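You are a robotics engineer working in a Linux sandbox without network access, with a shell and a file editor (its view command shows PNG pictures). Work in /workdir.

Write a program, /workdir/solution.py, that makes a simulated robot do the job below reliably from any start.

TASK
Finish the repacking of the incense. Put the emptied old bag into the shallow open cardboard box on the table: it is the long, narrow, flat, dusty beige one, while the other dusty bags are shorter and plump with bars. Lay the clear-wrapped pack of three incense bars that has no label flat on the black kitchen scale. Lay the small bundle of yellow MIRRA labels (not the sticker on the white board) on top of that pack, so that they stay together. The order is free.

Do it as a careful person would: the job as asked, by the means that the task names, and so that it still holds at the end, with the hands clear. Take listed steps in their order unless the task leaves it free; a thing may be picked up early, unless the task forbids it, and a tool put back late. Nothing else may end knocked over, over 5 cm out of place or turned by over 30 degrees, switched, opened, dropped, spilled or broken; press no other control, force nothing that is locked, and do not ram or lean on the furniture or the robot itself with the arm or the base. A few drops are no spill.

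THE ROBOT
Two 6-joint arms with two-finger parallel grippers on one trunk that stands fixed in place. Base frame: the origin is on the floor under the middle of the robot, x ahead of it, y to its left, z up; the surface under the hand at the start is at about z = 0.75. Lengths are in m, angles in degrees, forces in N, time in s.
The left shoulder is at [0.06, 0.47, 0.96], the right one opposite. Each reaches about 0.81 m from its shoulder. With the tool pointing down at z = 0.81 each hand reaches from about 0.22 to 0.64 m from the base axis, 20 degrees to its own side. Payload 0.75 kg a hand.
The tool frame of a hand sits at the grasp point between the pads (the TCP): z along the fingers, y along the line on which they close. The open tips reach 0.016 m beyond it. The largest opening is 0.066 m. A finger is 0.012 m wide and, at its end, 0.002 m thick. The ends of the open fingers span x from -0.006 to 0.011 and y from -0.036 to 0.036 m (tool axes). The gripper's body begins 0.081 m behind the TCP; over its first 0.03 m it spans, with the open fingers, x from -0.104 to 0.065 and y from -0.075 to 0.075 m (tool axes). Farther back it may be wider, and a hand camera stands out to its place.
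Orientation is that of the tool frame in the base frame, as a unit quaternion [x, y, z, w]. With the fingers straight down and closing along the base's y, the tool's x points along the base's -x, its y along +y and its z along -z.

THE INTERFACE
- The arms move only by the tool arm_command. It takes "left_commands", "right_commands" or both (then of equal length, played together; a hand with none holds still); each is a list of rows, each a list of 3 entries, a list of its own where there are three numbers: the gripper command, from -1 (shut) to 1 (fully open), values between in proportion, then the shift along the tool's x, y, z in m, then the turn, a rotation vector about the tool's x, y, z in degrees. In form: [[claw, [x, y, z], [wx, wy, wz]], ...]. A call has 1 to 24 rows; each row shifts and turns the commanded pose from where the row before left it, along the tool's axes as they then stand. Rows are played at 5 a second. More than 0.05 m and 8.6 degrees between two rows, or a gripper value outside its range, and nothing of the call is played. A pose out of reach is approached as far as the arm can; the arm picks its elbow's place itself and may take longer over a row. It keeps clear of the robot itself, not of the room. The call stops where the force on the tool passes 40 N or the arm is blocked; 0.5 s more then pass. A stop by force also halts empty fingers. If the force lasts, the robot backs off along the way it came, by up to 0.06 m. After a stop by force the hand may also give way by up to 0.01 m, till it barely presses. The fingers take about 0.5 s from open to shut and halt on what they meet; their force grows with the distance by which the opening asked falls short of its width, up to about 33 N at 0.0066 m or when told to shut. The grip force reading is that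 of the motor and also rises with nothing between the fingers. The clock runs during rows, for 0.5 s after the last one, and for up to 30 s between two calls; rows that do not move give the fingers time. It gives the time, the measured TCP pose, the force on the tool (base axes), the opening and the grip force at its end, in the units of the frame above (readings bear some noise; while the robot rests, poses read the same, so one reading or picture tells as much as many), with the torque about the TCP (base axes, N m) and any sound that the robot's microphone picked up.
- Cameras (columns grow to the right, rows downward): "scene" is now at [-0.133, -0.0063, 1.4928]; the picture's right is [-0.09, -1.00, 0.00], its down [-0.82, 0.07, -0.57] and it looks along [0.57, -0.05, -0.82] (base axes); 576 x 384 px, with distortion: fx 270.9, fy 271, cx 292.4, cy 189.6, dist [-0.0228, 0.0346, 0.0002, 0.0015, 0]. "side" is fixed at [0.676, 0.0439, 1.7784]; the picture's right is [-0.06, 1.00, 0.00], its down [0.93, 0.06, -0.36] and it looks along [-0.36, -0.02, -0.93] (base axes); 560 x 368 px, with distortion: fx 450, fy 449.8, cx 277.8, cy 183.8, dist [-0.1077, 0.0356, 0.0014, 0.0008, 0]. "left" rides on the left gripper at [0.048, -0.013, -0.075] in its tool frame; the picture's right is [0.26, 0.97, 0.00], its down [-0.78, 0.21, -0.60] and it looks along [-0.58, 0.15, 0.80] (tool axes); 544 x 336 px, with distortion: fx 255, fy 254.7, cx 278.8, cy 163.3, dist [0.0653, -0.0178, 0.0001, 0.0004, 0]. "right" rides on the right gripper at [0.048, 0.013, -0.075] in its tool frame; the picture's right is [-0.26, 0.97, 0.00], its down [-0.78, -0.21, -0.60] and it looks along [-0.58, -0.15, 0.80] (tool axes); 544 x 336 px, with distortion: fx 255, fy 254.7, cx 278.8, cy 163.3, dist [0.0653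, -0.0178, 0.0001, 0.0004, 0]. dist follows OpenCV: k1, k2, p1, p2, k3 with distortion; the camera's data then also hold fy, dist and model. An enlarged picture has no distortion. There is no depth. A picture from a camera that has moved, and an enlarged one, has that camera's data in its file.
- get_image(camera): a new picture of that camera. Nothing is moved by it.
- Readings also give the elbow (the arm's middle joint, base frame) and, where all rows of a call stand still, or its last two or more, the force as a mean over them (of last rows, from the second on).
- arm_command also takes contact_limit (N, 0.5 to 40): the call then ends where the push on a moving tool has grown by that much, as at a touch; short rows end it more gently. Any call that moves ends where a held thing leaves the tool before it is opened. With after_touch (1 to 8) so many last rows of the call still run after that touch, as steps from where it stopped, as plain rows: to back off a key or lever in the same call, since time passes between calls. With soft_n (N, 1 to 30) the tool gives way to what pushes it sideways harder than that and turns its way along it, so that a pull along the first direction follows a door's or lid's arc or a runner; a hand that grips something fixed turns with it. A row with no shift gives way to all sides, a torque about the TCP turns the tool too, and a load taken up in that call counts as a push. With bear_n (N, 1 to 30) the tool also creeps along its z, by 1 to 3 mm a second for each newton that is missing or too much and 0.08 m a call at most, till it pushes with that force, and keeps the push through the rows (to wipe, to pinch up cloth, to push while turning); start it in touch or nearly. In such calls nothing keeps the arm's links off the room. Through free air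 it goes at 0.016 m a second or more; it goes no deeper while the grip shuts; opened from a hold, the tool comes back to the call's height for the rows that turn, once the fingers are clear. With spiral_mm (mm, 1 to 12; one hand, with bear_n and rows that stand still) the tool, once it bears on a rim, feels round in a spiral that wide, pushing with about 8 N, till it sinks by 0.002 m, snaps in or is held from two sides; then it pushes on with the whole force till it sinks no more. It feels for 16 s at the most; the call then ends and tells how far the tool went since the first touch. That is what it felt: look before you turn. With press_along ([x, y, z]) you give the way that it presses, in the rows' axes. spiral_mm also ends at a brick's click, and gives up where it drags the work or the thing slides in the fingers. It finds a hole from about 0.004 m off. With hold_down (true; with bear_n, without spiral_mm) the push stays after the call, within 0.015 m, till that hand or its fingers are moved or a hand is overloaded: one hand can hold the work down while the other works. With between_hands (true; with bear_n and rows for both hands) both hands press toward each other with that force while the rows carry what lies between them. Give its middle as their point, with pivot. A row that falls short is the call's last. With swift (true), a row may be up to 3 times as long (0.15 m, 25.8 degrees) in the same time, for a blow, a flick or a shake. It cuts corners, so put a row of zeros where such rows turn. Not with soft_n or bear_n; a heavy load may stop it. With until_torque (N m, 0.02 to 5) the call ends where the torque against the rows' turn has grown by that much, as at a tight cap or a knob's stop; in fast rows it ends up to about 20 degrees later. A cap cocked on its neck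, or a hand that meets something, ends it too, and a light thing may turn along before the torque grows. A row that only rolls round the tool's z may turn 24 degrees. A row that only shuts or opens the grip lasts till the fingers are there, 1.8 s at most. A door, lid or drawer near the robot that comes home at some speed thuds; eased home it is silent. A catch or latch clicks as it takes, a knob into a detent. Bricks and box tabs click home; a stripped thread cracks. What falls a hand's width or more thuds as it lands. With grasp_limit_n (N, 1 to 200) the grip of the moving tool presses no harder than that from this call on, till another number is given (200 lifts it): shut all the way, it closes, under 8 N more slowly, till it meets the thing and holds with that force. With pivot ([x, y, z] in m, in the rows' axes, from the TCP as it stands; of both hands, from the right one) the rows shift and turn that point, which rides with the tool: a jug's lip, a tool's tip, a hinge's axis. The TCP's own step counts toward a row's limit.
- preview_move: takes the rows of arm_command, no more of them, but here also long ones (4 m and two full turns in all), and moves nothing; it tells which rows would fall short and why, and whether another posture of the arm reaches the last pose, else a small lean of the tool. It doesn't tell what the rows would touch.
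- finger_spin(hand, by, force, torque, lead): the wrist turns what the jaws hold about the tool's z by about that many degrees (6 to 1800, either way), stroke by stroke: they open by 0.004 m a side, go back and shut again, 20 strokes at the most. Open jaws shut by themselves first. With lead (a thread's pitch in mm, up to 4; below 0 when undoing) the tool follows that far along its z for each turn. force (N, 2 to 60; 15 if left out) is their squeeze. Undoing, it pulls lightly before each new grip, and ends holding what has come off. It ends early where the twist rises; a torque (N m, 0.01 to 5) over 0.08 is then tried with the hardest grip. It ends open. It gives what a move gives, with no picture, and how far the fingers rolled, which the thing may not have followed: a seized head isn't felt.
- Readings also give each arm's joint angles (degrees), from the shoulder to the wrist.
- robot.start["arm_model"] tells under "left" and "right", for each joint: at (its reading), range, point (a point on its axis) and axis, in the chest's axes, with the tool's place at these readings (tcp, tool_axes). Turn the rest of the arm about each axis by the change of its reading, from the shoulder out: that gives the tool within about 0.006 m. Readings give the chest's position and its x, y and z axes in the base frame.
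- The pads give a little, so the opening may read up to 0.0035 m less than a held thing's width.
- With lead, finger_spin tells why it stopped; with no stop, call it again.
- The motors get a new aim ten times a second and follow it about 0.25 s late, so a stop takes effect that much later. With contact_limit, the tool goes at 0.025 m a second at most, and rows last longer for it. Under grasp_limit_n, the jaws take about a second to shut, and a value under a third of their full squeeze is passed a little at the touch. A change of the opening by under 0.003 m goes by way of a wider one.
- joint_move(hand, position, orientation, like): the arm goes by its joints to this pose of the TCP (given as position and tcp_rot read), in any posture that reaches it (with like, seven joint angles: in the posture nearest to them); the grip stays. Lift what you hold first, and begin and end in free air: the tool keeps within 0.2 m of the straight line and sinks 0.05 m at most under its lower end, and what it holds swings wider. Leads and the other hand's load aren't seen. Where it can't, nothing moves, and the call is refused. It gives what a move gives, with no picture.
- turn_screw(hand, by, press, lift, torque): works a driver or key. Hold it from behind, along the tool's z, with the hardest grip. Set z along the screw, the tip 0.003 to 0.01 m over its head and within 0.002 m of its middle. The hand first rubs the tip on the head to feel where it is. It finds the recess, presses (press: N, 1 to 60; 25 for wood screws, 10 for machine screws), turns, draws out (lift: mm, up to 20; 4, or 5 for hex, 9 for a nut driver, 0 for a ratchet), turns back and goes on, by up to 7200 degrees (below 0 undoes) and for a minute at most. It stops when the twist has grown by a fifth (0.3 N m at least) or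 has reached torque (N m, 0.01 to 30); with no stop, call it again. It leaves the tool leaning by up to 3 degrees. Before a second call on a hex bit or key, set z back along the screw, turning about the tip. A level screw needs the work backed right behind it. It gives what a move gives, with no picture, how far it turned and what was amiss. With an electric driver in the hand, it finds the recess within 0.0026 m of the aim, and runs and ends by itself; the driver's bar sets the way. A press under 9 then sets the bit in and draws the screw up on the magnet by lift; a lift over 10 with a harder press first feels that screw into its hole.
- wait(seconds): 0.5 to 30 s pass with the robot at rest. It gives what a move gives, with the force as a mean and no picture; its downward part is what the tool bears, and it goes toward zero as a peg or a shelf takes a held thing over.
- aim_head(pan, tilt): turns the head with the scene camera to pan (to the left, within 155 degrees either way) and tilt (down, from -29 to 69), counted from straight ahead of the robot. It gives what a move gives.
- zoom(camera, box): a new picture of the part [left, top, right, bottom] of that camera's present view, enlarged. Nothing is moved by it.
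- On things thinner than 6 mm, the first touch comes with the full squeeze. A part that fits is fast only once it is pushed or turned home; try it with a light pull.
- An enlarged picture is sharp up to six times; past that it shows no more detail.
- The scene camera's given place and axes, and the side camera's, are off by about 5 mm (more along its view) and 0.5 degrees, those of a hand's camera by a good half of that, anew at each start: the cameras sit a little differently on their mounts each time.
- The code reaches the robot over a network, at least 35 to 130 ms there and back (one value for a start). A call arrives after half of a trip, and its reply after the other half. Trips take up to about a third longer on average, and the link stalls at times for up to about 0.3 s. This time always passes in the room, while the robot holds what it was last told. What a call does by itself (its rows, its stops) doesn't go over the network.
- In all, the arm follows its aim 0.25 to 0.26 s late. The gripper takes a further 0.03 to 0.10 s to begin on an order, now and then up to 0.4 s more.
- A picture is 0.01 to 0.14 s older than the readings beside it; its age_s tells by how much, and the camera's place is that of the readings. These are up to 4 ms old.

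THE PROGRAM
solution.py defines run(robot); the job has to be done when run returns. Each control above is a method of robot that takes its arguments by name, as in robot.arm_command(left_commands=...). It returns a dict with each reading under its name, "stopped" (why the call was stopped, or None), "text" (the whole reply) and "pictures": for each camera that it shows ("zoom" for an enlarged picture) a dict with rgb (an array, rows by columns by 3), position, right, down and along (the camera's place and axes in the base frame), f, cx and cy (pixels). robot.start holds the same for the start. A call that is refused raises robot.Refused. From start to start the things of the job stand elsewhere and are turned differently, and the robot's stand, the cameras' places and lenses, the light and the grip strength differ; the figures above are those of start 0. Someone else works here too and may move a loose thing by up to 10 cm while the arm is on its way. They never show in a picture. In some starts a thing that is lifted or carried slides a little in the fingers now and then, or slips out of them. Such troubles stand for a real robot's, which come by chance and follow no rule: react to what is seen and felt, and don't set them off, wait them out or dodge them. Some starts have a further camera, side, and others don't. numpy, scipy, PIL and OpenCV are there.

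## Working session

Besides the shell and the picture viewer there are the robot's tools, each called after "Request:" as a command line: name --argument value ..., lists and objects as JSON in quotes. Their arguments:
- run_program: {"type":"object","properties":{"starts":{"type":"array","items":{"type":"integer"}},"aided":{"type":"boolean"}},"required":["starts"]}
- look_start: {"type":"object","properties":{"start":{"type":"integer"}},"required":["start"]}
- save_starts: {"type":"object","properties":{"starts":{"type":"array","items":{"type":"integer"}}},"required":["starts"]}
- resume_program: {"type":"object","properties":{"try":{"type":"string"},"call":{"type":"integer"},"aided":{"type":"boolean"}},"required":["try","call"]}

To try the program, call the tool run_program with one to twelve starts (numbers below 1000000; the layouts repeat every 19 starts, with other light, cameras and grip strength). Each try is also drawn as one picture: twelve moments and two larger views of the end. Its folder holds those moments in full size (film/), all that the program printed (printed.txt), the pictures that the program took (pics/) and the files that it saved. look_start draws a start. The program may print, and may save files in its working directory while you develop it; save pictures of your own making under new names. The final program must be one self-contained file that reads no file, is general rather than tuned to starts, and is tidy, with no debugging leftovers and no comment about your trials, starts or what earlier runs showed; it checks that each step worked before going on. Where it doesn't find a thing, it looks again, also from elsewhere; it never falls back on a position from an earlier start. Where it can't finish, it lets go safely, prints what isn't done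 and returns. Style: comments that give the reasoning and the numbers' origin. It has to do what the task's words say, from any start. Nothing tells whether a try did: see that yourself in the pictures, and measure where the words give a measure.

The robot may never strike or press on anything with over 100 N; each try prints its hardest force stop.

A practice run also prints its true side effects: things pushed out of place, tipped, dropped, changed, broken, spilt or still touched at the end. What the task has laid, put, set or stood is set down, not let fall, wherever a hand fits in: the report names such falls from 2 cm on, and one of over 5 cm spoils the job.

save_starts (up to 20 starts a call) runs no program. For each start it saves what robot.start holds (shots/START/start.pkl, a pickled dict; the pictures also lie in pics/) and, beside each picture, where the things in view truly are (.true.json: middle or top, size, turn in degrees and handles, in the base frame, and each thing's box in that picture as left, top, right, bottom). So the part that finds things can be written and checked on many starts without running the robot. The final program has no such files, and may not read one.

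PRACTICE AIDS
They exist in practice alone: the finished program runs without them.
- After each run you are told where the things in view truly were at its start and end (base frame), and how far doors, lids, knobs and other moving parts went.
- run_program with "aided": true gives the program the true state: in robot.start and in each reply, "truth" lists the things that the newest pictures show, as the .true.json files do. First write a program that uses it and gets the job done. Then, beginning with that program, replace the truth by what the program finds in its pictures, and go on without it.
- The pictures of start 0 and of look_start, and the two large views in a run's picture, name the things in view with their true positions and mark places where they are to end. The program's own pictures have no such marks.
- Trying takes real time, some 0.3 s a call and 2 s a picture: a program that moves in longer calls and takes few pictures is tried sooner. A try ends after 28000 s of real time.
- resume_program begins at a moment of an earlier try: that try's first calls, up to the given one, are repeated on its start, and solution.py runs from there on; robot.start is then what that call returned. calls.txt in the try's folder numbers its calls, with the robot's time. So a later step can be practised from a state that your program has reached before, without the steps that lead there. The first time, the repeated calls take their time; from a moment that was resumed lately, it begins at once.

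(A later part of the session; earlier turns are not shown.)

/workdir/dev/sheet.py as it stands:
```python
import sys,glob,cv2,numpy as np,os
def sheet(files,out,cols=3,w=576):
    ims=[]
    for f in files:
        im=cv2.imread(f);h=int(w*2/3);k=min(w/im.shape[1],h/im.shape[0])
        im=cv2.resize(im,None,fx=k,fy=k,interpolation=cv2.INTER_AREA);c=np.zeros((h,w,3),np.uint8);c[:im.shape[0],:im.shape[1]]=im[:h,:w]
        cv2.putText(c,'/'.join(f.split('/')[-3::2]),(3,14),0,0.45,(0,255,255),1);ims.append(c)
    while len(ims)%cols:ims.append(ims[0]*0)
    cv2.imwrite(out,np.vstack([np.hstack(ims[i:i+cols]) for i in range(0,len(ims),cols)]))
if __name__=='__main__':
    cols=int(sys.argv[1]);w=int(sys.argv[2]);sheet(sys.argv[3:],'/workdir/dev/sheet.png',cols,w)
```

Request:
run_program --starts '[1,2,3,4]' --aided true

```text
start 1: the program ran to its end; ended at 16 s after 29 calls; force stops 0; side effects: none; picture: runs/006_start1/film.png
truly, at the start (base frame, m): empty dusty bag middle [0.504, 0.066, 0.756]; order box top [0.418, 0.226, 0.756], turned -89.0 degrees; unlabelled incense pack middle [0.436, -0.121, 0.756], turned 84.0 degrees; kitchen scale pan top [0.468, -0.3, 0.768], turned -90.0 degrees; bundle of mirra labels middle [0.474, 0.001, 0.755], turned 24.0 degrees; open order box middle [0.418, 0.226, 0.787], turned -89.0 degrees; label slip middle [0.479, 0.065, 0.751], its own corners [[0.455, 0.074, 0.751], [0.456, 0.053, 0.751], [0.504, 0.057, 0.751], [0.502, 0.077, 0.751]], 100% lying open; kitchen scale middle [0.45, -0.3, 0.759], turned -90.0 degrees; kitchen scale tare button middle [0.364, -0.355, 0.769], slid to -0.0 (shut 0.0, open 0.002); packing tape roll middle [0.387, -0.471, 0.774], turned -90.0 degrees; sealed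 bundle of cellophane bags middle [0.404, 0.421, 0.752], its own corners [[0.294, 0.518, 0.753], [0.262, 0.456, 0.753], [0.514, 0.324, 0.752], [0.547, 0.387, 0.753]], 100% lying open; new cellophane bag middle [0.399, 0.427, 0.755]; pino incense bar middle [0.69, 0.055, 0.756], turned -82.0 degrees; pino incense bar middle [0.695, 0.039, 0.756], turned -82.0 degrees; dusty pino bag middle [0.705, 0.049, 0.757]
truly, at the end (base frame, m): empty dusty bag middle [0.504, 0.066, 0.756]; order box top [0.416, 0.229, 0.757], turned -88.0 degrees; unlabelled incense pack middle [0.436, -0.121, 0.756], turned 84.0 degrees; kitchen scale pan top [0.468, -0.3, 0.768], turned -90.0 degrees; bundle of mirra labels middle [0.474, 0.001, 0.755], turned 24.0 degrees; label slip middle [0.479, 0.065, 0.751], its own corners [[0.455, 0.074, 0.751], [0.456, 0.053, 0.751], [0.504, 0.057, 0.751], [0.502, 0.077, 0.751]], 100% lying open; pino incense bar middle [0.69, 0.055, 0.756], turned -82.0 degrees; pino incense bar middle [0.695, 0.039, 0.756], turned -82.0 degrees; dusty pino bag middle [0.705, 0.049, 0.757]; open order box middle [0.416, 0.228, 0.788], turned -88.0 degrees; pino label slip middle [0.744, 0.054, 0.762], its own corners [[0.718, 0.068, 0.763], [0.722, 0.034, 0.763], [0.77, 0.04, 0.762], [0.765, 0.074, 0.763]], 100% lying open; canela incense bar middle [0.79, 0.123, 0.756], turned -79.0 degrees; canela incense bar middle [0.795, 0.109, 0.756], turned -79.0 degrees; dusty canela bag middle [0.805, 0.119, 0.757]; palo santo incense bar middle [0.789, 0.204, 0.758], turned -63.0 degrees; rosa incense bar middle [0.787, 0.014, 0.756], turned -84.0 degrees
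truly, parts that move: kitchen scale tare button slides from 0 (shut) to 2 (open) mm: -0 at the start, -0 to -0 on the way, -0 at the end
1 20
go         t=7.2 p=[0.5647 0.0694 0.8912] err=[ 1.0892 -0.5503  6.1649] rerr=[-0.3  0.4  0.3] F=[-22.2  18.7  -2.3] gap=0.0561 gf=0.1 stop=
go         t=8.6 p=[0.5664 0.0686 0.794 ] err=[ 2.7892 -1.3503  8.9649] rerr=[-0.4  0.1  0.3] F=[ 4.4 -3.8  5.3] gap=0.0561 gf=0.0 stop=
hover
     empty dusty bag [0.504, 0.066, 0.756] [[0.654, 0.057, 0.753], [0.65, 0.104, 0.753], [0.351, 0.073, 0.752], [0.356, 0.031, 0.752]] 0.765
     dusty pino bag [0.705, 0.049, 0.757] [[0.81, 0.035, 0.751], [0.803, 0.091, 0.752], [0.598, 0.054, 0.756], [0.606, 0.016, 0.757]] 0.768
touch      t=10.6 p=[0.5662 0.0641 0.786 ] err=[ 2.5892 -5.8503 50.9649] rerr=[-0.9 -0.6 -0.4] F=[-7.4  6.9 -0.5] gap=0.0561 gf=0.1 stop=stopped in row 6 (left hand): the force on the tool changed 
jaw        t=12.0 p=[0.5663 0.0644 0.786 ] err=[ 2.6892 -5.5503  0.    ] rerr=[-0.9 -0.6 -0.5] F=[ 8.1 -8.9 -0.2] gap=0.0 gf=25.8 stop=
shut
     empty dusty bag [0.504, 0.066, 0.756] [[0.654, 0.057, 0.753], [0.65, 0.104, 0.753], [0.351, 0.073, 0.752], [0.356, 0.031, 0.752]] 0.765
     dusty pino bag [0.705, 0.049, 0.757] [[0.81, 0.035, 0.751], [0.803, 0.091, 0.752], [0.598, 0.054, 0.756], [0.606, 0.016, 0.757]] 0.768
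go         t=13.1 p=[0.5613 0.0683 0.7891] err=[ -2.3108  -1.6503 -21.9   ] rerr=[ 0.4  0.8 -0.2] F=[ 0.4 -0.6 -7.9] gap=0.0 gf=26.0 stop=
go         t=14.3 p=[0.5628 0.1013 0.7949] err=[ -0.8108  -3.6503 -16.1   ] rerr=[-0.2  0.5 -0.4] F=[ 22.4 -19.4  -6.3] gap=0.0 gf=25.6 stop=
side
     empty dusty bag [0.504, 0.066, 0.756] [[0.654, 0.057, 0.753], [0.65, 0.104, 0.753], [0.351, 0.073, 0.752], [0.356, 0.031, 0.752]] 0.765
     dusty pino bag [0.705, 0.049, 0.757] [[0.81, 0.035, 0.751], [0.803, 0.091, 0.752], [0.598, 0.054, 0.756], [0.606, 0.016, 0.757]] 0.768
go         t=15.8 p=[0.5636 0.1211 0.8368] err=[ -0.0108  -3.8503 -14.2   ] rerr=[-0.5  0.2 -0.3] F=[ 18.8 -15.7  -5.8] gap=0.0 gf=26.1 stop=
up
     empty dusty bag [0.504, 0.066, 0.756] [[0.654, 0.057, 0.753], [0.65, 0.104, 0.753], [0.351, 0.073, 0.752], [0.356, 0.031, 0.752]] 0.765
     dusty pino bag [0.705, 0.049, 0.757] [[0.81, 0.035, 0.751], [0.803, 0.091, 0.752], [0.598, 0.054, 0.756], [0.606, 0.016, 0.757]] 0.768

start 2: the program ran to its end; ended at 17 s after 33 calls; force stops 0; side effects: none; picture: runs/006_start2/film.png
truly, at the start (base frame, m): empty dusty bag middle [0.504, 0.067, 0.756]; order box top [0.418, 0.226, 0.756], turned -89.0 degrees; unlabelled incense pack middle [0.474, -0.092, 0.756], turned -91.0 degrees; kitchen scale pan top [0.468, -0.3, 0.768], turned -90.0 degrees; bundle of mirra labels middle [0.502, 0.008, 0.755], turned -103.0 degrees; open order box middle [0.418, 0.226, 0.787], turned -89.0 degrees; label slip middle [0.479, 0.065, 0.751], its own corners [[0.455, 0.074, 0.751], [0.456, 0.053, 0.751], [0.504, 0.057, 0.751], [0.502, 0.078, 0.751]], 100% lying open; kitchen scale tare button middle [0.364, -0.355, 0.769], slid to -0.0 (shut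 0.0, open 0.002); kitchen scale middle [0.45, -0.3, 0.759], turned -90.0 degrees
truly, at the end (base frame, m): empty dusty bag middle [0.502, 0.051, 0.756]; order box top [0.418, 0.226, 0.756], turned -89.0 degrees; unlabelled incense pack middle [0.474, -0.092, 0.756], turned -91.0 degrees; kitchen scale pan top [0.468, -0.3, 0.768], turned -90.0 degrees; bundle of mirra labels middle [0.502, 0.008, 0.755], turned -103.0 degrees; new cellophane bag middle [0.399, 0.427, 0.755]; sealed bundle of cellophane bags middle [0.404, 0.421, 0.752], its own corners [[0.294, 0.518, 0.753], [0.261, 0.456, 0.753], [0.514, 0.325, 0.752], [0.547, 0.387, 0.753]], 100% lying open; crumpled empty bag middle [0.459, 0.482, 0.757]; crumpled empty bag middle [0.398, 0.553, 0.762]; open order box middle [0.418, 0.226, 0.787], turned -89.0 degrees; packing tape roll middle [0.387, -0.471, 0.774], turned -90.0 degrees; kitchen scale tare button middle [0.364, -0.355, 0.769], slid to -0.0 (shut 0.0, open 0.002); dark brown glass tumbler middle [0.66, 0.375, 0.825], turned -90.0 degrees; kitchen scale middle [0.45, -0.3, 0.759], turned -90.0 degrees; wooden lattice trivet middle [0.66, 0.375, 0.756], turned -66.0 degrees; mobile phone middle [0.525, -0.565, 0.754], turned -82.0 degrees
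truly, parts that move: kitchen scale tare button slides from 0 (shut) to 2 (open) mm: -0 at the start, -0 to -0 on the way, -0 at the end
2 35
y axis [ 0.4203  0.9013 -0.1045]
go         t=6.9 p=[0.6122 0.0848 0.8831] err=[-0.0616  3.6799  0.0654] rerr=[-0.3  0.6  0.2] F=[-22.6  16.6  -0.9] gap=0.0 gf=25.7 stop=
go         t=8.3 p=[0.6136 0.0793 0.7897] err=[ 1.3384 -1.8201  6.6654] rerr=[-0.4  0.   0.1] F=[ 2.5 -0.3  4.3] gap=0.0 gf=25.8 stop=
hover
     empty dusty bag [0.504, 0.067, 0.756] [[0.654, 0.057, 0.753], [0.65, 0.104, 0.753], [0.351, 0.073, 0.752], [0.356, 0.031, 0.752]] 0.765
     dusty pino bag [0.705, 0.049, 0.757] [[0.81, 0.035, 0.751], [0.803, 0.091, 0.752], [0.598, 0.054, 0.756], [0.606, 0.016, 0.757]] 0.768
touch      t=9.9 p=[0.612  0.0803 0.7745] err=[-0.2616 -0.8201 41.4654] rerr=[-0.1  0.4  0. ] F=[ 2.5 -1.9 -4. ] gap=0.0 gf=25.3 stop=stopped in row 4 (left hand): the force on the tool changed 
go         t=10.8 p=[0.6134 0.0793 0.7758] err=[ 1.1384 -1.8201 11.3   ] rerr=[-0.3 -0.1  0. ] F=[-2.1  2.2  2.6] gap=0.0 gf=25.5 stop=
pin
     empty dusty bag [0.504, 0.067, 0.756] [[0.654, 0.057, 0.753], [0.65, 0.104, 0.753], [0.351, 0.073, 0.752], [0.356, 0.031, 0.752]] 0.765
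     dusty pino bag [0.705, 0.049, 0.757] [[0.81, 0.035, 0.751], [0.803, 0.091, 0.752], [0.598, 0.054, 0.756], [0.606, 0.016, 0.757]] 0.768
spread     t=12.1 p=[0.6092 0.0672 0.7803] err=[ 3.1799 -0.5352 14.2478] rerr=[-0.7 -0.3  0.1] F=[-23.3  18.3   4.4] gap=0.0293 gf=0.0 stop=
spread
     empty dusty bag [0.502, 0.051, 0.756] [[0.652, 0.052, 0.752], [0.645, 0.098, 0.754], [0.349, 0.047, 0.752], [0.357, 0.005, 0.752]] 0.765
     dusty pino bag [0.704, 0.047, 0.757] [[0.81, 0.04, 0.751], [0.799, 0.095, 0.752], [0.596, 0.045, 0.756], [0.607, 0.007, 0.756]] 0.767
spread     t=13.4 p=[0.6037 0.0543 0.7819] err=[ 3.9214 -0.0502 14.2955] rerr=[-0.6 -0.3  0.2] F=[-22.6  19.2   3.9] gap=0.0587 gf=0.1 stop=
spread
     empty dusty bag [0.502, 0.051, 0.756] [[0.652, 0.052, 0.752], [0.645, 0.098, 0.754], [0.349, 0.047, 0.752], [0.357, 0.005, 0.752]] 0.765
     dusty pino bag [0.704, 0.047, 0.757] [[0.81, 0.04, 0.751], [0.799, 0.095, 0.752], [0.596, 0.045, 0.756], [0.607, 0.007, 0.756]] 0.767
go         t=14.8 p=[0.598  0.0571 0.8418] err=[ -1.7786   2.7498 -15.8045] rerr=[0.8 1.5 0.2] F=[-2.4  1.4 -7.7] gap=0.0587 gf=0.1 stop=
go         t=17.2 p=[0.3532 0.3956 1.0044] err=[ 3.2 -4.4  4.4] rerr=[-1.2 -0.4 -0.2] F=[12.3 -3.8  2.6] gap=0.0587 gf=0.1 stop=
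end
     empty dusty bag [0.502, 0.051, 0.756] [[0.652, 0.052, 0.752], [0.645, 0.098, 0.754], [0.349, 0.047, 0.752], [0.357, 0.005, 0.752]] 0.765

start 3: the program ran to its end; ended at 14 s after 29 calls; force stops 0; side effects: none; picture: runs/006_start3/film.png
truly, at the start (base frame, m): empty dusty bag middle [0.504, 0.067, 0.756]; order box top [0.418, 0.226, 0.756], turned -89.0 degrees; unlabelled incense pack middle [0.358, -0.106, 0.756], turned 160.0 degrees; kitchen scale pan top [0.468, -0.3, 0.768], turned -90.0 degrees; bundle of mirra labels middle [0.52, -0.014, 0.755], turned -54.0 degrees; kitchen scale middle [0.45, -0.3, 0.759], turned -90.0 degrees; kitchen scale tare button middle [0.364, -0.355, 0.769], slid to -0.0 (shut 0.0, open 0.002); open order box middle [0.418, 0.226, 0.787], turned -89.0 degrees; label slip middle [0.479, 0.065, 0.751], its own corners [[0.455, 0.074, 0.751], [0.456, 0.053, 0.751], [0.504, 0.057, 0.751], [0.502, 0.078, 0.751]], 100% lying open; packing tape roll middle [0.387, -0.471, 0.774], turned -90.0 degrees; sealed bundle of cellophane bags middle [0.404, 0.421, 0.752], its own corners [[0.294, 0.518, 0.753], [0.261, 0.456, 0.753], [0.514, 0.325, 0.752], [0.547, 0.387, 0.753]], 100% lying open; new cellophane bag middle [0.399, 0.427, 0.755]
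truly, at the end (base frame, m): empty dusty bag middle [0.504, 0.067, 0.756]; order box top [0.418, 0.226, 0.756], turned -89.0 degrees; unlabelled incense pack middle [0.358, -0.106, 0.756], turned 160.0 degrees; kitchen scale pan top [0.468, -0.3, 0.768], turned -90.0 degrees; bundle of mirra labels middle [0.52, -0.014, 0.755], turned -54.0 degrees; pino incense bar middle [0.69, 0.055, 0.756], turned -82.0 degrees; dusty pino bag middle [0.705, 0.049, 0.757]; pino incense bar middle [0.695, 0.04, 0.756], turned -82.0 degrees; pino label slip middle [0.744, 0.054, 0.762], its own corners [[0.718, 0.068, 0.763], [0.722, 0.034, 0.763], [0.77, 0.04, 0.762], [0.765, 0.074, 0.763]], 100% lying open; label slip middle [0.479, 0.065, 0.751], its own corners [[0.455, 0.074, 0.751], [0.456, 0.053, 0.751], [0.504, 0.057, 0.751], [0.502, 0.078, 0.751]], 100% lying open; canela incense bar middle [0.79, 0.123, 0.756], turned -79.0 degrees; palo santo incense bar middle [0.789, 0.204, 0.758], turned -63.0 degrees; canela incense bar middle [0.795, 0.11, 0.756], turned -79.0 degrees; palo santo incense bar middle [0.799, 0.189, 0.758], turned -63.0 degrees; dusty canela bag middle [0.805, 0.119, 0.757]; dusty palo santo bag middle [0.805, 0.203, 0.759]
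truly, parts that move: kitchen scale tare button slides from 0 (shut) to 2 (open) mm: -0 at the start, -0 to -0 on the way, -0 at the end
3 29
go         t=6.8 p=[0.6208 0.0937 0.8851] err=[-0.9108  2.047   1.1061] rerr=[-0.2  0.6  0.3] F=[-23.5  17.4  -1.9] gap=0.0429 gf=0.2 stop=
go         t=8.2 p=[0.6242 0.09   0.7924] err=[ 2.4892 -1.653   8.4061] rerr=[-0.2  0.   0.2] F=[ 6.6 -4.5  4.6] gap=0.0429 gf=0.1 stop=
hover
     empty dusty bag [0.504, 0.067, 0.756] [[0.654, 0.057, 0.753], [0.65, 0.104, 0.753], [0.351, 0.073, 0.752], [0.356, 0.031, 0.752]] 0.765
     dusty pino bag [0.705, 0.049, 0.757] [[0.81, 0.035, 0.751], [0.803, 0.091, 0.752], [0.598, 0.054, 0.756], [0.606, 0.016, 0.757]] 0.768
touch      t=9.4 p=[0.6228 0.0912 0.7857] err=[ 1.0892 -0.453  51.7061] rerr=[0.1 0.5 0.1] F=[ 12.6 -11.1  -3.5] gap=0.0429 gf=0.1 stop=stopped in row 2 (left hand): the force on the tool changed 
jaw        t=10.6 p=[0.6202 0.0931 0.7823] err=[-1.5108  1.447  -3.4   ] rerr=[0.6 1.2 0.1] F=[ 23.6 -18.   -2.4] gap=0.0 gf=16.5 stop=
shut
     empty dusty bag [0.504, 0.067, 0.756] [[0.654, 0.057, 0.753], [0.65, 0.104, 0.753], [0.351, 0.073, 0.752], [0.356, 0.031, 0.752]] 0.765
     dusty pino bag [0.705, 0.049, 0.757] [[0.81, 0.035, 0.751], [0.803, 0.091, 0.752], [0.598, 0.054, 0.756], [0.606, 0.016, 0.757]] 0.768
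go         t=11.7 p=[0.6168 0.0946 0.7953] err=[ -4.9108   2.947  -15.4   ] rerr=[1.4 2.1 0.2] F=[-4.2  4.8 -7. ] gap=0.0 gf=17.2 stop=
go         t=12.9 p=[0.6166 0.1247 0.8002] err=[ -5.1108  -1.953  -10.5   ] rerr=[ 1.   1.9 -0.1] F=[ 25.7 -18.   -6.3] gap=0.0 gf=16.7 stop=
side
     empty dusty bag [0.504, 0.067, 0.756] [[0.654, 0.057, 0.753], [0.65, 0.104, 0.753], [0.351, 0.073, 0.752], [0.356, 0.031, 0.752]] 0.765
     dusty pino bag [0.705, 0.049, 0.757] [[0.81, 0.035, 0.751], [0.803, 0.091, 0.752], [0.598, 0.054, 0.756], [0.606, 0.016, 0.757]] 0.768
go         t=14.2 p=[0.6192 0.1434 0.8413] err=[-2.5108 -3.253  -9.4   ] rerr=[ 0.6  1.8 -0. ] F=[ 24.5 -14.8  -4.5] gap=0.0 gf=16.3 stop=
up
     empty dusty bag [0.504, 0.067, 0.756] [[0.654, 0.057, 0.753], [0.65, 0.104, 0.753], [0.351, 0.073, 0.752], [0.356, 0.031, 0.752]] 0.765
     dusty pino bag [0.705, 0.049, 0.757] [[0.81, 0.035, 0.751], [0.803, 0.091, 0.752], [0.598, 0.054, 0.756], [0.606, 0.016, 0.757]] 0.768

start 4: the program ran to its end; ended at 18 s after 33 calls; force stops 0; side effects: none; picture: runs/006_start4/film.png
truly, at the start (base frame, m): empty dusty bag middle [0.504, 0.066, 0.756]; order box top [0.418, 0.226, 0.756], turned -89.0 degrees; unlabelled incense pack middle [0.351, -0.067, 0.756], turned 65.0 degrees; kitchen scale pan top [0.468, -0.3, 0.768], turned -90.0 degrees; bundle of mirra labels middle [0.513, -0.093, 0.755], turned 91.0 degrees; open order box middle [0.418, 0.226, 0.787], turned -89.0 degrees; label slip middle [0.479, 0.065, 0.751], its own corners [[0.455, 0.074, 0.751], [0.456, 0.053, 0.751], [0.504, 0.057, 0.751], [0.502, 0.077, 0.751]], 100% lying open; kitchen scale tare button middle [0.364, -0.355, 0.769], slid to -0.0 (shut 0.0, open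 0.002); kitchen scale middle [0.45, -0.3, 0.759], turned -90.0 degrees; pino incense bar middle [0.69, 0.055, 0.756], turned -82.0 degrees; pino incense bar middle [0.695, 0.039, 0.756], turned -82.0 degrees; sealed bundle of cellophane bags middle [0.404, 0.421, 0.752], its own corners [[0.294, 0.518, 0.753], [0.262, 0.456, 0.753], [0.514, 0.324, 0.752], [0.547, 0.387, 0.753]], 100% lying open; new cellophane bag middle [0.399, 0.427, 0.755]; dusty pino bag middle [0.705, 0.049, 0.757]; packing tape roll middle [0.387, -0.471, 0.774], turned -90.0 degrees
truly, at the end (base frame, m): empty dusty bag middle [0.504, 0.066, 0.756]; order box top [0.418, 0.226, 0.756], turned -89.0 degrees; unlabelled incense pack middle [0.351, -0.067, 0.756], turned 65.0 degrees; kitchen scale pan top [0.468, -0.3, 0.768], turned -90.0 degrees; bundle of mirra labels middle [0.513, -0.093, 0.755], turned 91.0 degrees; new cellophane bag middle [0.399, 0.427, 0.755]; sealed bundle of cellophane bags middle [0.404, 0.421, 0.752], its own corners [[0.294, 0.518, 0.753], [0.262, 0.456, 0.753], [0.514, 0.324, 0.752], [0.547, 0.387, 0.753]], 100% lying open; crumpled empty bag middle [0.459, 0.482, 0.757]; crumpled empty bag middle [0.398, 0.552, 0.762]; open order box middle [0.418, 0.226, 0.787], turned -89.0 degrees; packing tape roll middle [0.387, -0.471, 0.774], turned -90.0 degrees; kitchen scale tare button middle [0.364, -0.355, 0.769], slid to -0.0 (shut 0.0, open 0.002); dark brown glass tumbler middle [0.66, 0.375, 0.825], turned -90.0 degrees; kitchen scale middle [0.45, -0.3, 0.759], turned -90.0 degrees; wooden lattice trivet middle [0.66, 0.375, 0.756], turned -66.0 degrees; mobile phone middle [0.525, -0.565, 0.754], turned -82.0 degrees
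truly, parts that move: kitchen scale tare button slides from 0 (shut) to 2 (open) mm: -0 at the start, -0 to -0 on the way, -0 at the end
4 40
y axis [ 0.1734  0.9835 -0.0523]
go         t=7.0 p=[0.609  0.0812 0.8851] err=[-0.983   3.7824  2.8601] rerr=[-0.5  0.5  0.3] F=[-16.   15.6   0. ] gap=0.0001 gf=14.6 stop=
go         t=8.4 p=[0.611  0.077  0.7909] err=[ 1.017  -0.4176  8.6601] rerr=[-0.7 -0.1  0.4] F=[ 3.6 -2.6  4. ] gap=0.0001 gf=14.4 stop=
hover
     empty dusty bag [0.504, 0.066, 0.756] [[0.654, 0.057, 0.753], [0.65, 0.104, 0.753], [0.351, 0.073, 0.752], [0.356, 0.031, 0.752]] 0.765
     dusty pino bag [0.705, 0.049, 0.757] [[0.81, 0.035, 0.751], [0.803, 0.091, 0.752], [0.598, 0.054, 0.756], [0.606, 0.016, 0.757]] 0.768
touch      t=9.6 p=[0.6093 0.0792 0.7824] err=[-0.683   1.7824 50.1601] rerr=[-0.   0.4  0.3] F=[ 1.2 -2.1 -2.8] gap=0.0001 gf=15.2 stop=stopped in row 2 (left hand): the force on the tool changed 
go         t=10.5 p=[0.6092 0.0785 0.7818] err=[-0.783   1.0824  9.4   ] rerr=[-0.   0.3 -0. ] F=[ 1.5 -1.   0.6] gap=0.0001 gf=14.8 stop=
pin
     empty dusty bag [0.504, 0.066, 0.756] [[0.654, 0.057, 0.753], [0.65, 0.104, 0.753], [0.351, 0.073, 0.752], [0.356, 0.031, 0.752]] 0.765
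     dusty pino bag [0.705, 0.049, 0.757] [[0.81, 0.035, 0.751], [0.803, 0.091, 0.752], [0.598, 0.054, 0.756], [0.606, 0.016, 0.756]] 0.768
spread     t=12.4 p=[0.6086 0.0646 0.7899] err=[ 1.1921  1.7867 16.7228] rerr=[-0.7  0.1  0.4] F=[-17.9  17.5   6.1] gap=0.0303 gf=0.0 stop=
spread
     empty dusty bag [0.504, 0.066, 0.756] [[0.654, 0.057, 0.753], [0.65, 0.104, 0.753], [0.351, 0.073, 0.752], [0.356, 0.031, 0.752]] 0.765
     dusty pino bag [0.705, 0.049, 0.757] [[0.81, 0.035, 0.751], [0.803, 0.091, 0.752], [0.598, 0.054, 0.756], [0.606, 0.016, 0.756]] 0.768
spread     t=13.9 p=[0.6054 0.0498 0.7898] err=[ 0.5672  1.5911 15.8456] rerr=[-0.6 -0.1  0. ] F=[-18.3  18.7   6. ] gap=0.0594 gf=0.0 stop=
spread
     empty dusty bag [0.504, 0.066, 0.756] [[0.654, 0.057, 0.753], [0.65, 0.104, 0.753], [0.351, 0.073, 0.752], [0.356, 0.031, 0.752]] 0.765
     dusty pino bag [0.705, 0.049, 0.757] [[0.81, 0.035, 0.751], [0.803, 0.091, 0.752], [0.598, 0.054, 0.756], [0.606, 0.016, 0.756]] 0.768
go         t=15.3 p=[0.6011 0.0523 0.8473] err=[ -3.7328   4.0911 -16.6544] rerr=[ 1.3  1.9 -0.1] F=[ 0.9  0.  -8. ] gap=0.0594 gf=0.1 stop=
go         t=17.9 p=[0.3551 0.3983 1.0057] err=[ 5.1 -1.7  5.7] rerr=[-0.5  0.3  0.1] F=[13.1 -3.7  2. ] gap=0.0594 gf=0.0 stop=
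end
     empty dusty bag [0.504, 0.066, 0.756] [[0.654, 0.057, 0.753], [0.65, 0.104, 0.753], [0.351, 0.073, 0.752], [0.356, 0.031, 0.752]] 0.765
```

```bash
cd /workdir; for d in $(ls -d runs/* | tail -4); do echo $d; stat -c '%y %n' $d/solution.py $d/printed.txt; cut -c1-200 $d/printed.txt; done
```

```text
runs/006_start1
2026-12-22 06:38:00.385123392 +0000 runs/006_start1/solution.py
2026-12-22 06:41:48.385133008 +0000 runs/006_start1/printed.txt
1 20
go         t=7.2 p=[0.5647 0.0694 0.8912] err=[ 1.0892 -0.5503  6.1649] rerr=[-0.3  0.4  0.3] F=[-22.2  18.7  -2.3] gap=0.0561 gf=0.1 stop=
go         t=8.6 p=[0.5664 0.0686 0.794 ] err=[ 2.7892 -1.3503  8.9649] rerr=[-0.4  0.1  0.3] F=[ 4.4 -3.8  5.3] gap=0.0561 gf=0.0 stop=
hover
     empty dusty bag [0.504, 0.066, 0.756] [[0.654, 0.057, 0.753], [0.65, 0.104, 0.753], [0.351, 0.073, 0.752], [0.356, 0.031, 0.752]] 0.765
     dusty pino bag [0.705, 0.049, 0.757] [[0.81, 0.035, 0.751], [0.803, 0.091, 0.752], [0.598, 0.054, 0.756], [0.606, 0.016, 0.757]] 0.768
touch      t=10.6 p=[0.5662 0.0641 0.786 ] err=[ 2.5892 -5.8503 50.9649] rerr=[-0.9 -0.6 -0.4] F=[-7.4  6.9 -0.5] gap=0.0561 gf=0.1 stop=stopped in row 6 (left hand): the force on the tool changed 
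jaw        t=12.0 p=[0.5663 0.0644 0.786 ] err=[ 2.6892 -5.5503  0.    ] rerr=[-0.9 -0.6 -0.5] F=[ 8.1 -8.9 -0.2] gap=0.0 gf=25.8 stop=
shut
     empty dusty bag [0.504, 0.066, 0.756] [[0.654, 0.057, 0.753], [0.65, 0.104, 0.753], [0.351, 0.073, 0.752], [0.356, 0.031, 0.752]] 0.765
     dusty pino bag [0.705, 0.049, 0.757] [[0.81, 0.035, 0.751], [0.803, 0.091, 0.752], [0.598, 0.054, 0.756], [0.606, 0.016, 0.757]] 0.768
go         t=13.1 p=[0.5613 0.0683 0.7891] err=[ -2.3108  -1.6503 -21.9   ] rerr=[ 0.4  0.8 -0.2] F=[ 0.4 -0.6 -7.9] gap=0.0 gf=26.0 stop=
go         t=14.3 p=[0.5628 0.1013 0.7949] err=[ -0.8108  -3.6503 -16.1   ] rerr=[-0.2  0.5 -0.4] F=[ 22.4 -19.4  -6.3] gap=0.0 gf=25.6 stop=
side
     empty dusty bag [0.504, 0.066, 0.756] [[0.654, 0.057, 0.753], [0.65, 0.104, 0.753], [0.351, 0.073, 0.752], [0.356, 0.031, 0.752]] 0.765
     dusty pino bag [0.705, 0.049, 0.757] [[0.81, 0.035, 0.751], [0.803, 0.091, 0.752], [0.598, 0.054, 0.756], [0.606, 0.016, 0.757]] 0.768
go         t=15.8 p=[0.5636 0.1211 0.8368] err=[ -0.0108  -3.8503 -14.2   ] rerr=[-0.5  0.2 -0.3] F=[ 18.8 -15.7  -5.8] gap=0.0 gf=26.1 stop=
up
     empty dusty bag [0.504, 0.066, 0.756] [[0.654, 0.057, 0.753], [0.65, 0.104, 0.753], [0.351, 0.073, 0.752], [0.356, 0.031, 0.752]] 0.765
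     dusty pino bag [0.705, 0.049, 0.757] [[0.81, 0.035, 0.751], [0.803, 0.091, 0.752], [0.598, 0.054, 0.756], [0.606, 0.016, 0.757]] 0.768
runs/006_start2
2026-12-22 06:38:05.191709216 +0000 runs/006_start2/solution.py
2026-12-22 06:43:13.925136616 +0000 runs/006_start2/printed.txt
2 35
y axis [ 0.4203  0.9013 -0.1045]
go         t=6.9 p=[0.6122 0.0848 0.8831] err=[-0.0616  3.6799  0.0654] rerr=[-0.3  0.6  0.2] F=[-22.6  16.6  -0.9] gap=0.0 gf=25.7 stop=
go         t=8.3 p=[0.6136 0.0793 0.7897] err=[ 1.3384 -1.8201  6.6654] rerr=[-0.4  0.   0.1] F=[ 2.5 -0.3  4.3] gap=0.0 gf=25.8 stop=
hover
     empty dusty bag [0.504, 0.067, 0.756] [[0.654, 0.057, 0.753], [0.65, 0.104, 0.753], [0.351, 0.073, 0.752], [0.356, 0.031, 0.752]] 0.765
     dusty pino bag [0.705, 0.049, 0.757] [[0.81, 0.035, 0.751], [0.803, 0.091, 0.752], [0.598, 0.054, 0.756], [0.606, 0.016, 0.757]] 0.768
touch      t=9.9 p=[0.612  0.0803 0.7745] err=[-0.2616 -0.8201 41.4654] rerr=[-0.1  0.4  0. ] F=[ 2.5 -1.9 -4. ] gap=0.0 gf=25.3 stop=stopped in row 4 (left hand): the force on the tool changed 
go         t=10.8 p=[0.6134 0.0793 0.7758] err=[ 1.1384 -1.8201 11.3   ] rerr=[-0.3 -0.1  0. ] F=[-2.1  2.2  2.6] gap=0.0 gf=25.5 stop=
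pin
     empty dusty bag [0.504, 0.067, 0.756] [[0.654, 0.057, 0.753], [0.65, 0.104, 0.753], [0.351, 0.073, 0.752], [0.356, 0.031, 0.752]] 0.765
     dusty pino bag [0.705, 0.049, 0.757] [[0.81, 0.035, 0.751], [0.803, 0.091, 0.752], [0.598, 0.054, 0.756], [0.606, 0.016, 0.757]] 0.768
spread     t=12.1 p=[0.6092 0.0672 0.7803] err=[ 3.1799 -0.5352 14.2478] rerr=[-0.7 -0.3  0.1] F=[-23.3  18.3   4.4] gap=0.0293 gf=0.0 stop=
spread
     empty dusty bag [0.502, 0.051, 0.756] [[0.652, 0.052, 0.752], [0.645, 0.098, 0.754], [0.349, 0.047, 0.752], [0.357, 0.005, 0.752]] 0.765
     dusty pino bag [0.704, 0.047, 0.757] [[0.81, 0.04, 0.751], [0.799, 0.095, 0.752], [0.596, 0.045, 0.756], [0.607, 0.007, 0.756]] 0.767
spread     t=13.4 p=[0.6037 0.0543 0.7819] err=[ 3.9214 -0.0502 14.2955] rerr=[-0.6 -0.3  0.2] F=[-22.6  19.2   3.9] gap=0.0587 gf=0.1 stop=
spread
     empty dusty bag [0.502, 0.051, 0.756] [[0.652, 0.052, 0.752], [0.645, 0.098, 0.754], [0.349, 0.047, 0.752], [0.357, 0.005, 0.752]] 0.765
     dusty pino bag [0.704, 0.047, 0.757] [[0.81, 0.04, 0.751], [0.799, 0.095, 0.752], [0.596, 0.045, 0.756], [0.607, 0.007, 0.756]] 0.767
go         t=14.8 p=[0.598  0.0571 0.8418] err=[ -1.7786   2.7498 -15.8045] rerr=[0.8 1.5 0.2] F=[-2.4  1.4 -7.7] gap=0.0587 gf=0.1 stop=
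go         t=17.2 p=[0.3532 0.3956 1.0044] err=[ 3.2 -4.4  4.4] rerr=[-1.2 -0.4 -0.2] F=[12.3 -3.8  2.6] gap=0.0587 gf=0.1 stop=
end
     empty dusty bag [0.502, 0.051, 0.756] [[0.652, 0.052, 0.752], [0.645, 0.098, 0.754], [0.349, 0.047, 0.752], [0.357, 0.005, 0.752]] 0.765
runs/006_start3
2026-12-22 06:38:01.176037284 +0000 runs/006_start3/solution.py
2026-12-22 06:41:34.197132410 +0000 runs/006_start3/printed.txt
3 29
go         t=6.8 p=[0.6208 0.0937 0.8851] err=[-0.9108  2.047   1.1061] rerr=[-0.2  0.6  0.3] F=[-23.5  17.4  -1.9] gap=0.0429 gf=0.2 stop=
go         t=8.2 p=[0.6242 0.09   0.7924] err=[ 2.4892 -1.653   8.4061] rerr=[-0.2  0.   0.2] F=[ 6.6 -4.5  4.6] gap=0.0429 gf=0.1 stop=
hover
     empty dusty bag [0.504, 0.067, 0.756] [[0.654, 0.057, 0.753], [0.65, 0.104, 0.753], [0.351, 0.073, 0.752], [0.356, 0.031, 0.752]] 0.765
     dusty pino bag [0.705, 0.049, 0.757] [[0.81, 0.035, 0.751], [0.803, 0.091, 0.752], [0.598, 0.054, 0.756], [0.606, 0.016, 0.757]] 0.768
touch      t=9.4 p=[0.6228 0.0912 0.7857] err=[ 1.0892 -0.453  51.7061] rerr=[0.1 0.5 0.1] F=[ 12.6 -11.1  -3.5] gap=0.0429 gf=0.1 stop=stopped in row 2 (left hand): the force on the tool changed 
jaw        t=10.6 p=[0.6202 0.0931 0.7823] err=[-1.5108  1.447  -3.4   ] rerr=[0.6 1.2 0.1] F=[ 23.6 -18.   -2.4] gap=0.0 gf=16.5 stop=
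shut
     empty dusty bag [0.504, 0.067, 0.756] [[0.654, 0.057, 0.753], [0.65, 0.104, 0.753], [0.351, 0.073, 0.752], [0.356, 0.031, 0.752]] 0.765
     dusty pino bag [0.705, 0.049, 0.757] [[0.81, 0.035, 0.751], [0.803, 0.091, 0.752], [0.598, 0.054, 0.756], [0.606, 0.016, 0.757]] 0.768
go         t=11.7 p=[0.6168 0.0946 0.7953] err=[ -4.9108   2.947  -15.4   ] rerr=[1.4 2.1 0.2] F=[-4.2  4.8 -7. ] gap=0.0 gf=17.2 stop=
go         t=12.9 p=[0.6166 0.1247 0.8002] err=[ -5.1108  -1.953  -10.5   ] rerr=[ 1.   1.9 -0.1] F=[ 25.7 -18.   -6.3] gap=0.0 gf=16.7 stop=
side
     empty dusty bag [0.504, 0.067, 0.756] [[0.654, 0.057, 0.753], [0.65, 0.104, 0.753], [0.351, 0.073, 0.752], [0.356, 0.031, 0.752]] 0.765
     dusty pino bag [0.705, 0.049, 0.757] [[0.81, 0.035, 0.751], [0.803, 0.091, 0.752], [0.598, 0.054, 0.756], [0.606, 0.016, 0.757]] 0.768
go         t=14.2 p=[0.6192 0.1434 0.8413] err=[-2.5108 -3.253  -9.4   ] rerr=[ 0.6  1.8 -0. ] F=[ 24.5 -14.8  -4.5] gap=0.0 gf=16.3 stop=
up
     empty dusty bag [0.504, 0.067, 0.756] [[0.654, 0.057, 0.753], [0.65, 0.104, 0.753], [0.351, 0.073, 0.752], [0.356, 0.031, 0.752]] 0.765
     dusty pino bag [0.705, 0.049, 0.757] [[0.81, 0.035, 0.751], [0.803, 0.091, 0.752], [0.598, 0.054, 0.756], [0.606, 0.016, 0.757]] 0.768
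runs/006_start4
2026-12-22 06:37:58.150783120 +0000 runs/006_start4/solution.py
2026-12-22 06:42:47.405135498 +0000 runs/006_start4/printed.txt
4 40
y axis [ 0.1734  0.9835 -0.0523]
go         t=7.0 p=[0.609  0.0812 0.8851] err=[-0.983   3.7824  2.8601] rerr=[-0.5  0.5  0.3] F=[-16.   15.6   0. ] gap=0.0001 gf=14.6 stop=
go         t=8.4 p=[0.611  0.077  0.7909] err=[ 1.017  -0.4176  8.6601] rerr=[-0.7 -0.1  0.4] F=[ 3.6 -2.6  4. ] gap=0.0001 gf=14.4 stop=
hover
     empty dusty bag [0.504, 0.066, 0.756] [[0.654, 0.057, 0.753], [0.65, 0.104, 0.753], [0.351, 0.073, 0.752], [0.356, 0.031, 0.752]] 0.765
     dusty pino bag [0.705, 0.049, 0.757] [[0.81, 0.035, 0.751], [0.803, 0.091, 0.752], [0.598, 0.054, 0.756], [0.606, 0.016, 0.757]] 0.768
touch      t=9.6 p=[0.6093 0.0792 0.7824] err=[-0.683   1.7824 50.1601] rerr=[-0.   0.4  0.3] F=[ 1.2 -2.1 -2.8] gap=0.0001 gf=15.2 stop=stopped in row 2 (left hand): the force on the tool changed 
go         t=10.5 p=[0.6092 0.0785 0.7818] err=[-0.783   1.0824  9.4   ] rerr=[-0.   0.3 -0. ] F=[ 1.5 -1.   0.6] gap=0.0001 gf=14.8 stop=
pin
     empty dusty bag [0.504, 0.066, 0.756] [[0.654, 0.057, 0.753], [0.65, 0.104, 0.753], [0.351, 0.073, 0.752], [0.356, 0.031, 0.752]] 0.765
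     dusty pino bag [0.705, 0.049, 0.757] [[0.81, 0.035, 0.751], [0.803, 0.091, 0.752], [0.598, 0.054, 0.756], [0.606, 0.016, 0.756]] 0.768
spread     t=12.4 p=[0.6086 0.0646 0.7899] err=[ 1.1921  1.7867 16.7228] rerr=[-0.7  0.1  0.4] F=[-17.9  17.5   6.1] gap=0.0303 gf=0.0 stop=
spread
     empty dusty bag [0.504, 0.066, 0.756] [[0.654, 0.057, 0.753], [0.65, 0.104, 0.753], [0.351, 0.073, 0.752], [0.356, 0.031, 0.752]] 0.765
     dusty pino bag [0.705, 0.049, 0.757] [[0.81, 0.035, 0.751], [0.803, 0.091, 0.752], [0.598, 0.054, 0.756], [0.606, 0.016, 0.756]] 0.768
spread     t=13.9 p=[0.6054 0.0498 0.7898] err=[ 0.5672  1.5911 15.8456] rerr=[-0.6 -0.1  0. ] F=[-18.3  18.7   6. ] gap=0.0594 gf=0.0 stop=
spread
     empty dusty bag [0.504, 0.066, 0.756] [[0.654, 0.057, 0.753], [0.65, 0.104, 0.753], [0.351, 0.073, 0.752], [0.356, 0.031, 0.752]] 0.765
     dusty pino bag [0.705, 0.049, 0.757] [[0.81, 0.035, 0.751], [0.803, 0.091, 0.752], [0.598, 0.054, 0.756], [0.606, 0.016, 0.756]] 0.768
go         t=15.3 p=[0.6011 0.0523 0.8473] err=[ -3.7328   4.0911 -16.6544] rerr=[ 1.3  1.9 -0.1] F=[ 0.9  0.  -8. ] gap=0.0594 gf=0.1 stop=
go         t=17.9 p=[0.3551 0.3983 1.0057] err=[ 5.1 -1.7  5.7] rerr=[-0.5  0.3  0.1] F=[13.1 -3.7  2. ] gap=0.0594 gf=0.0 stop=
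end
     empty dusty bag [0.504, 0.066, 0.756] [[0.654, 0.057, 0.753], [0.65, 0.104, 0.753], [0.351, 0.073, 0.752], [0.356, 0.031, 0.752]] 0.765
```

```bash
cd /workdir; ls runs/006_start1/pics runs/006_start2/pics | grep png | tr '\n' ' '; python3 dev/sheet.py 3 576 $(ls runs/006_start1/pics/*.png | tail -9 | head -3) $(ls runs/006_start2/pics/*.png | tail -12 | head -6)
```

```text
000_left.png 000_right.png 000_scene.png 000_side.png 003_scene.png 004_zoom.png 005_zoom.png 006_zoom.png 007_zoom.png 008_zoom.png 009_zoom.png 010_zoom.png 013_zoom.png 015_zoom.png 016_left.png 019_zoom.png 020_zoom.png 021_left.png 025_zoom.png 026_zoom.png 027_left.png 029_zoom.png 030_zoom.png 031_left.png 000_left.png 000_right.png 000_scene.png 000_side.png 003_scene.png 004_zoom.png 005_zoom.png 006_zoom.png 007_zoom.png 008_zoom.png 009_zoom.png 010_zoom.png 013_zoom.png 014_zoom.png 015_left.png 019_zoom.png 020_zoom.png 021_left.png 023_zoom.png 024_zoom.png 025_left.png 027_zoom.png 028_zoom.png 029_left.png 033_zoom.png 034_zoom.png 035_left.png 
```

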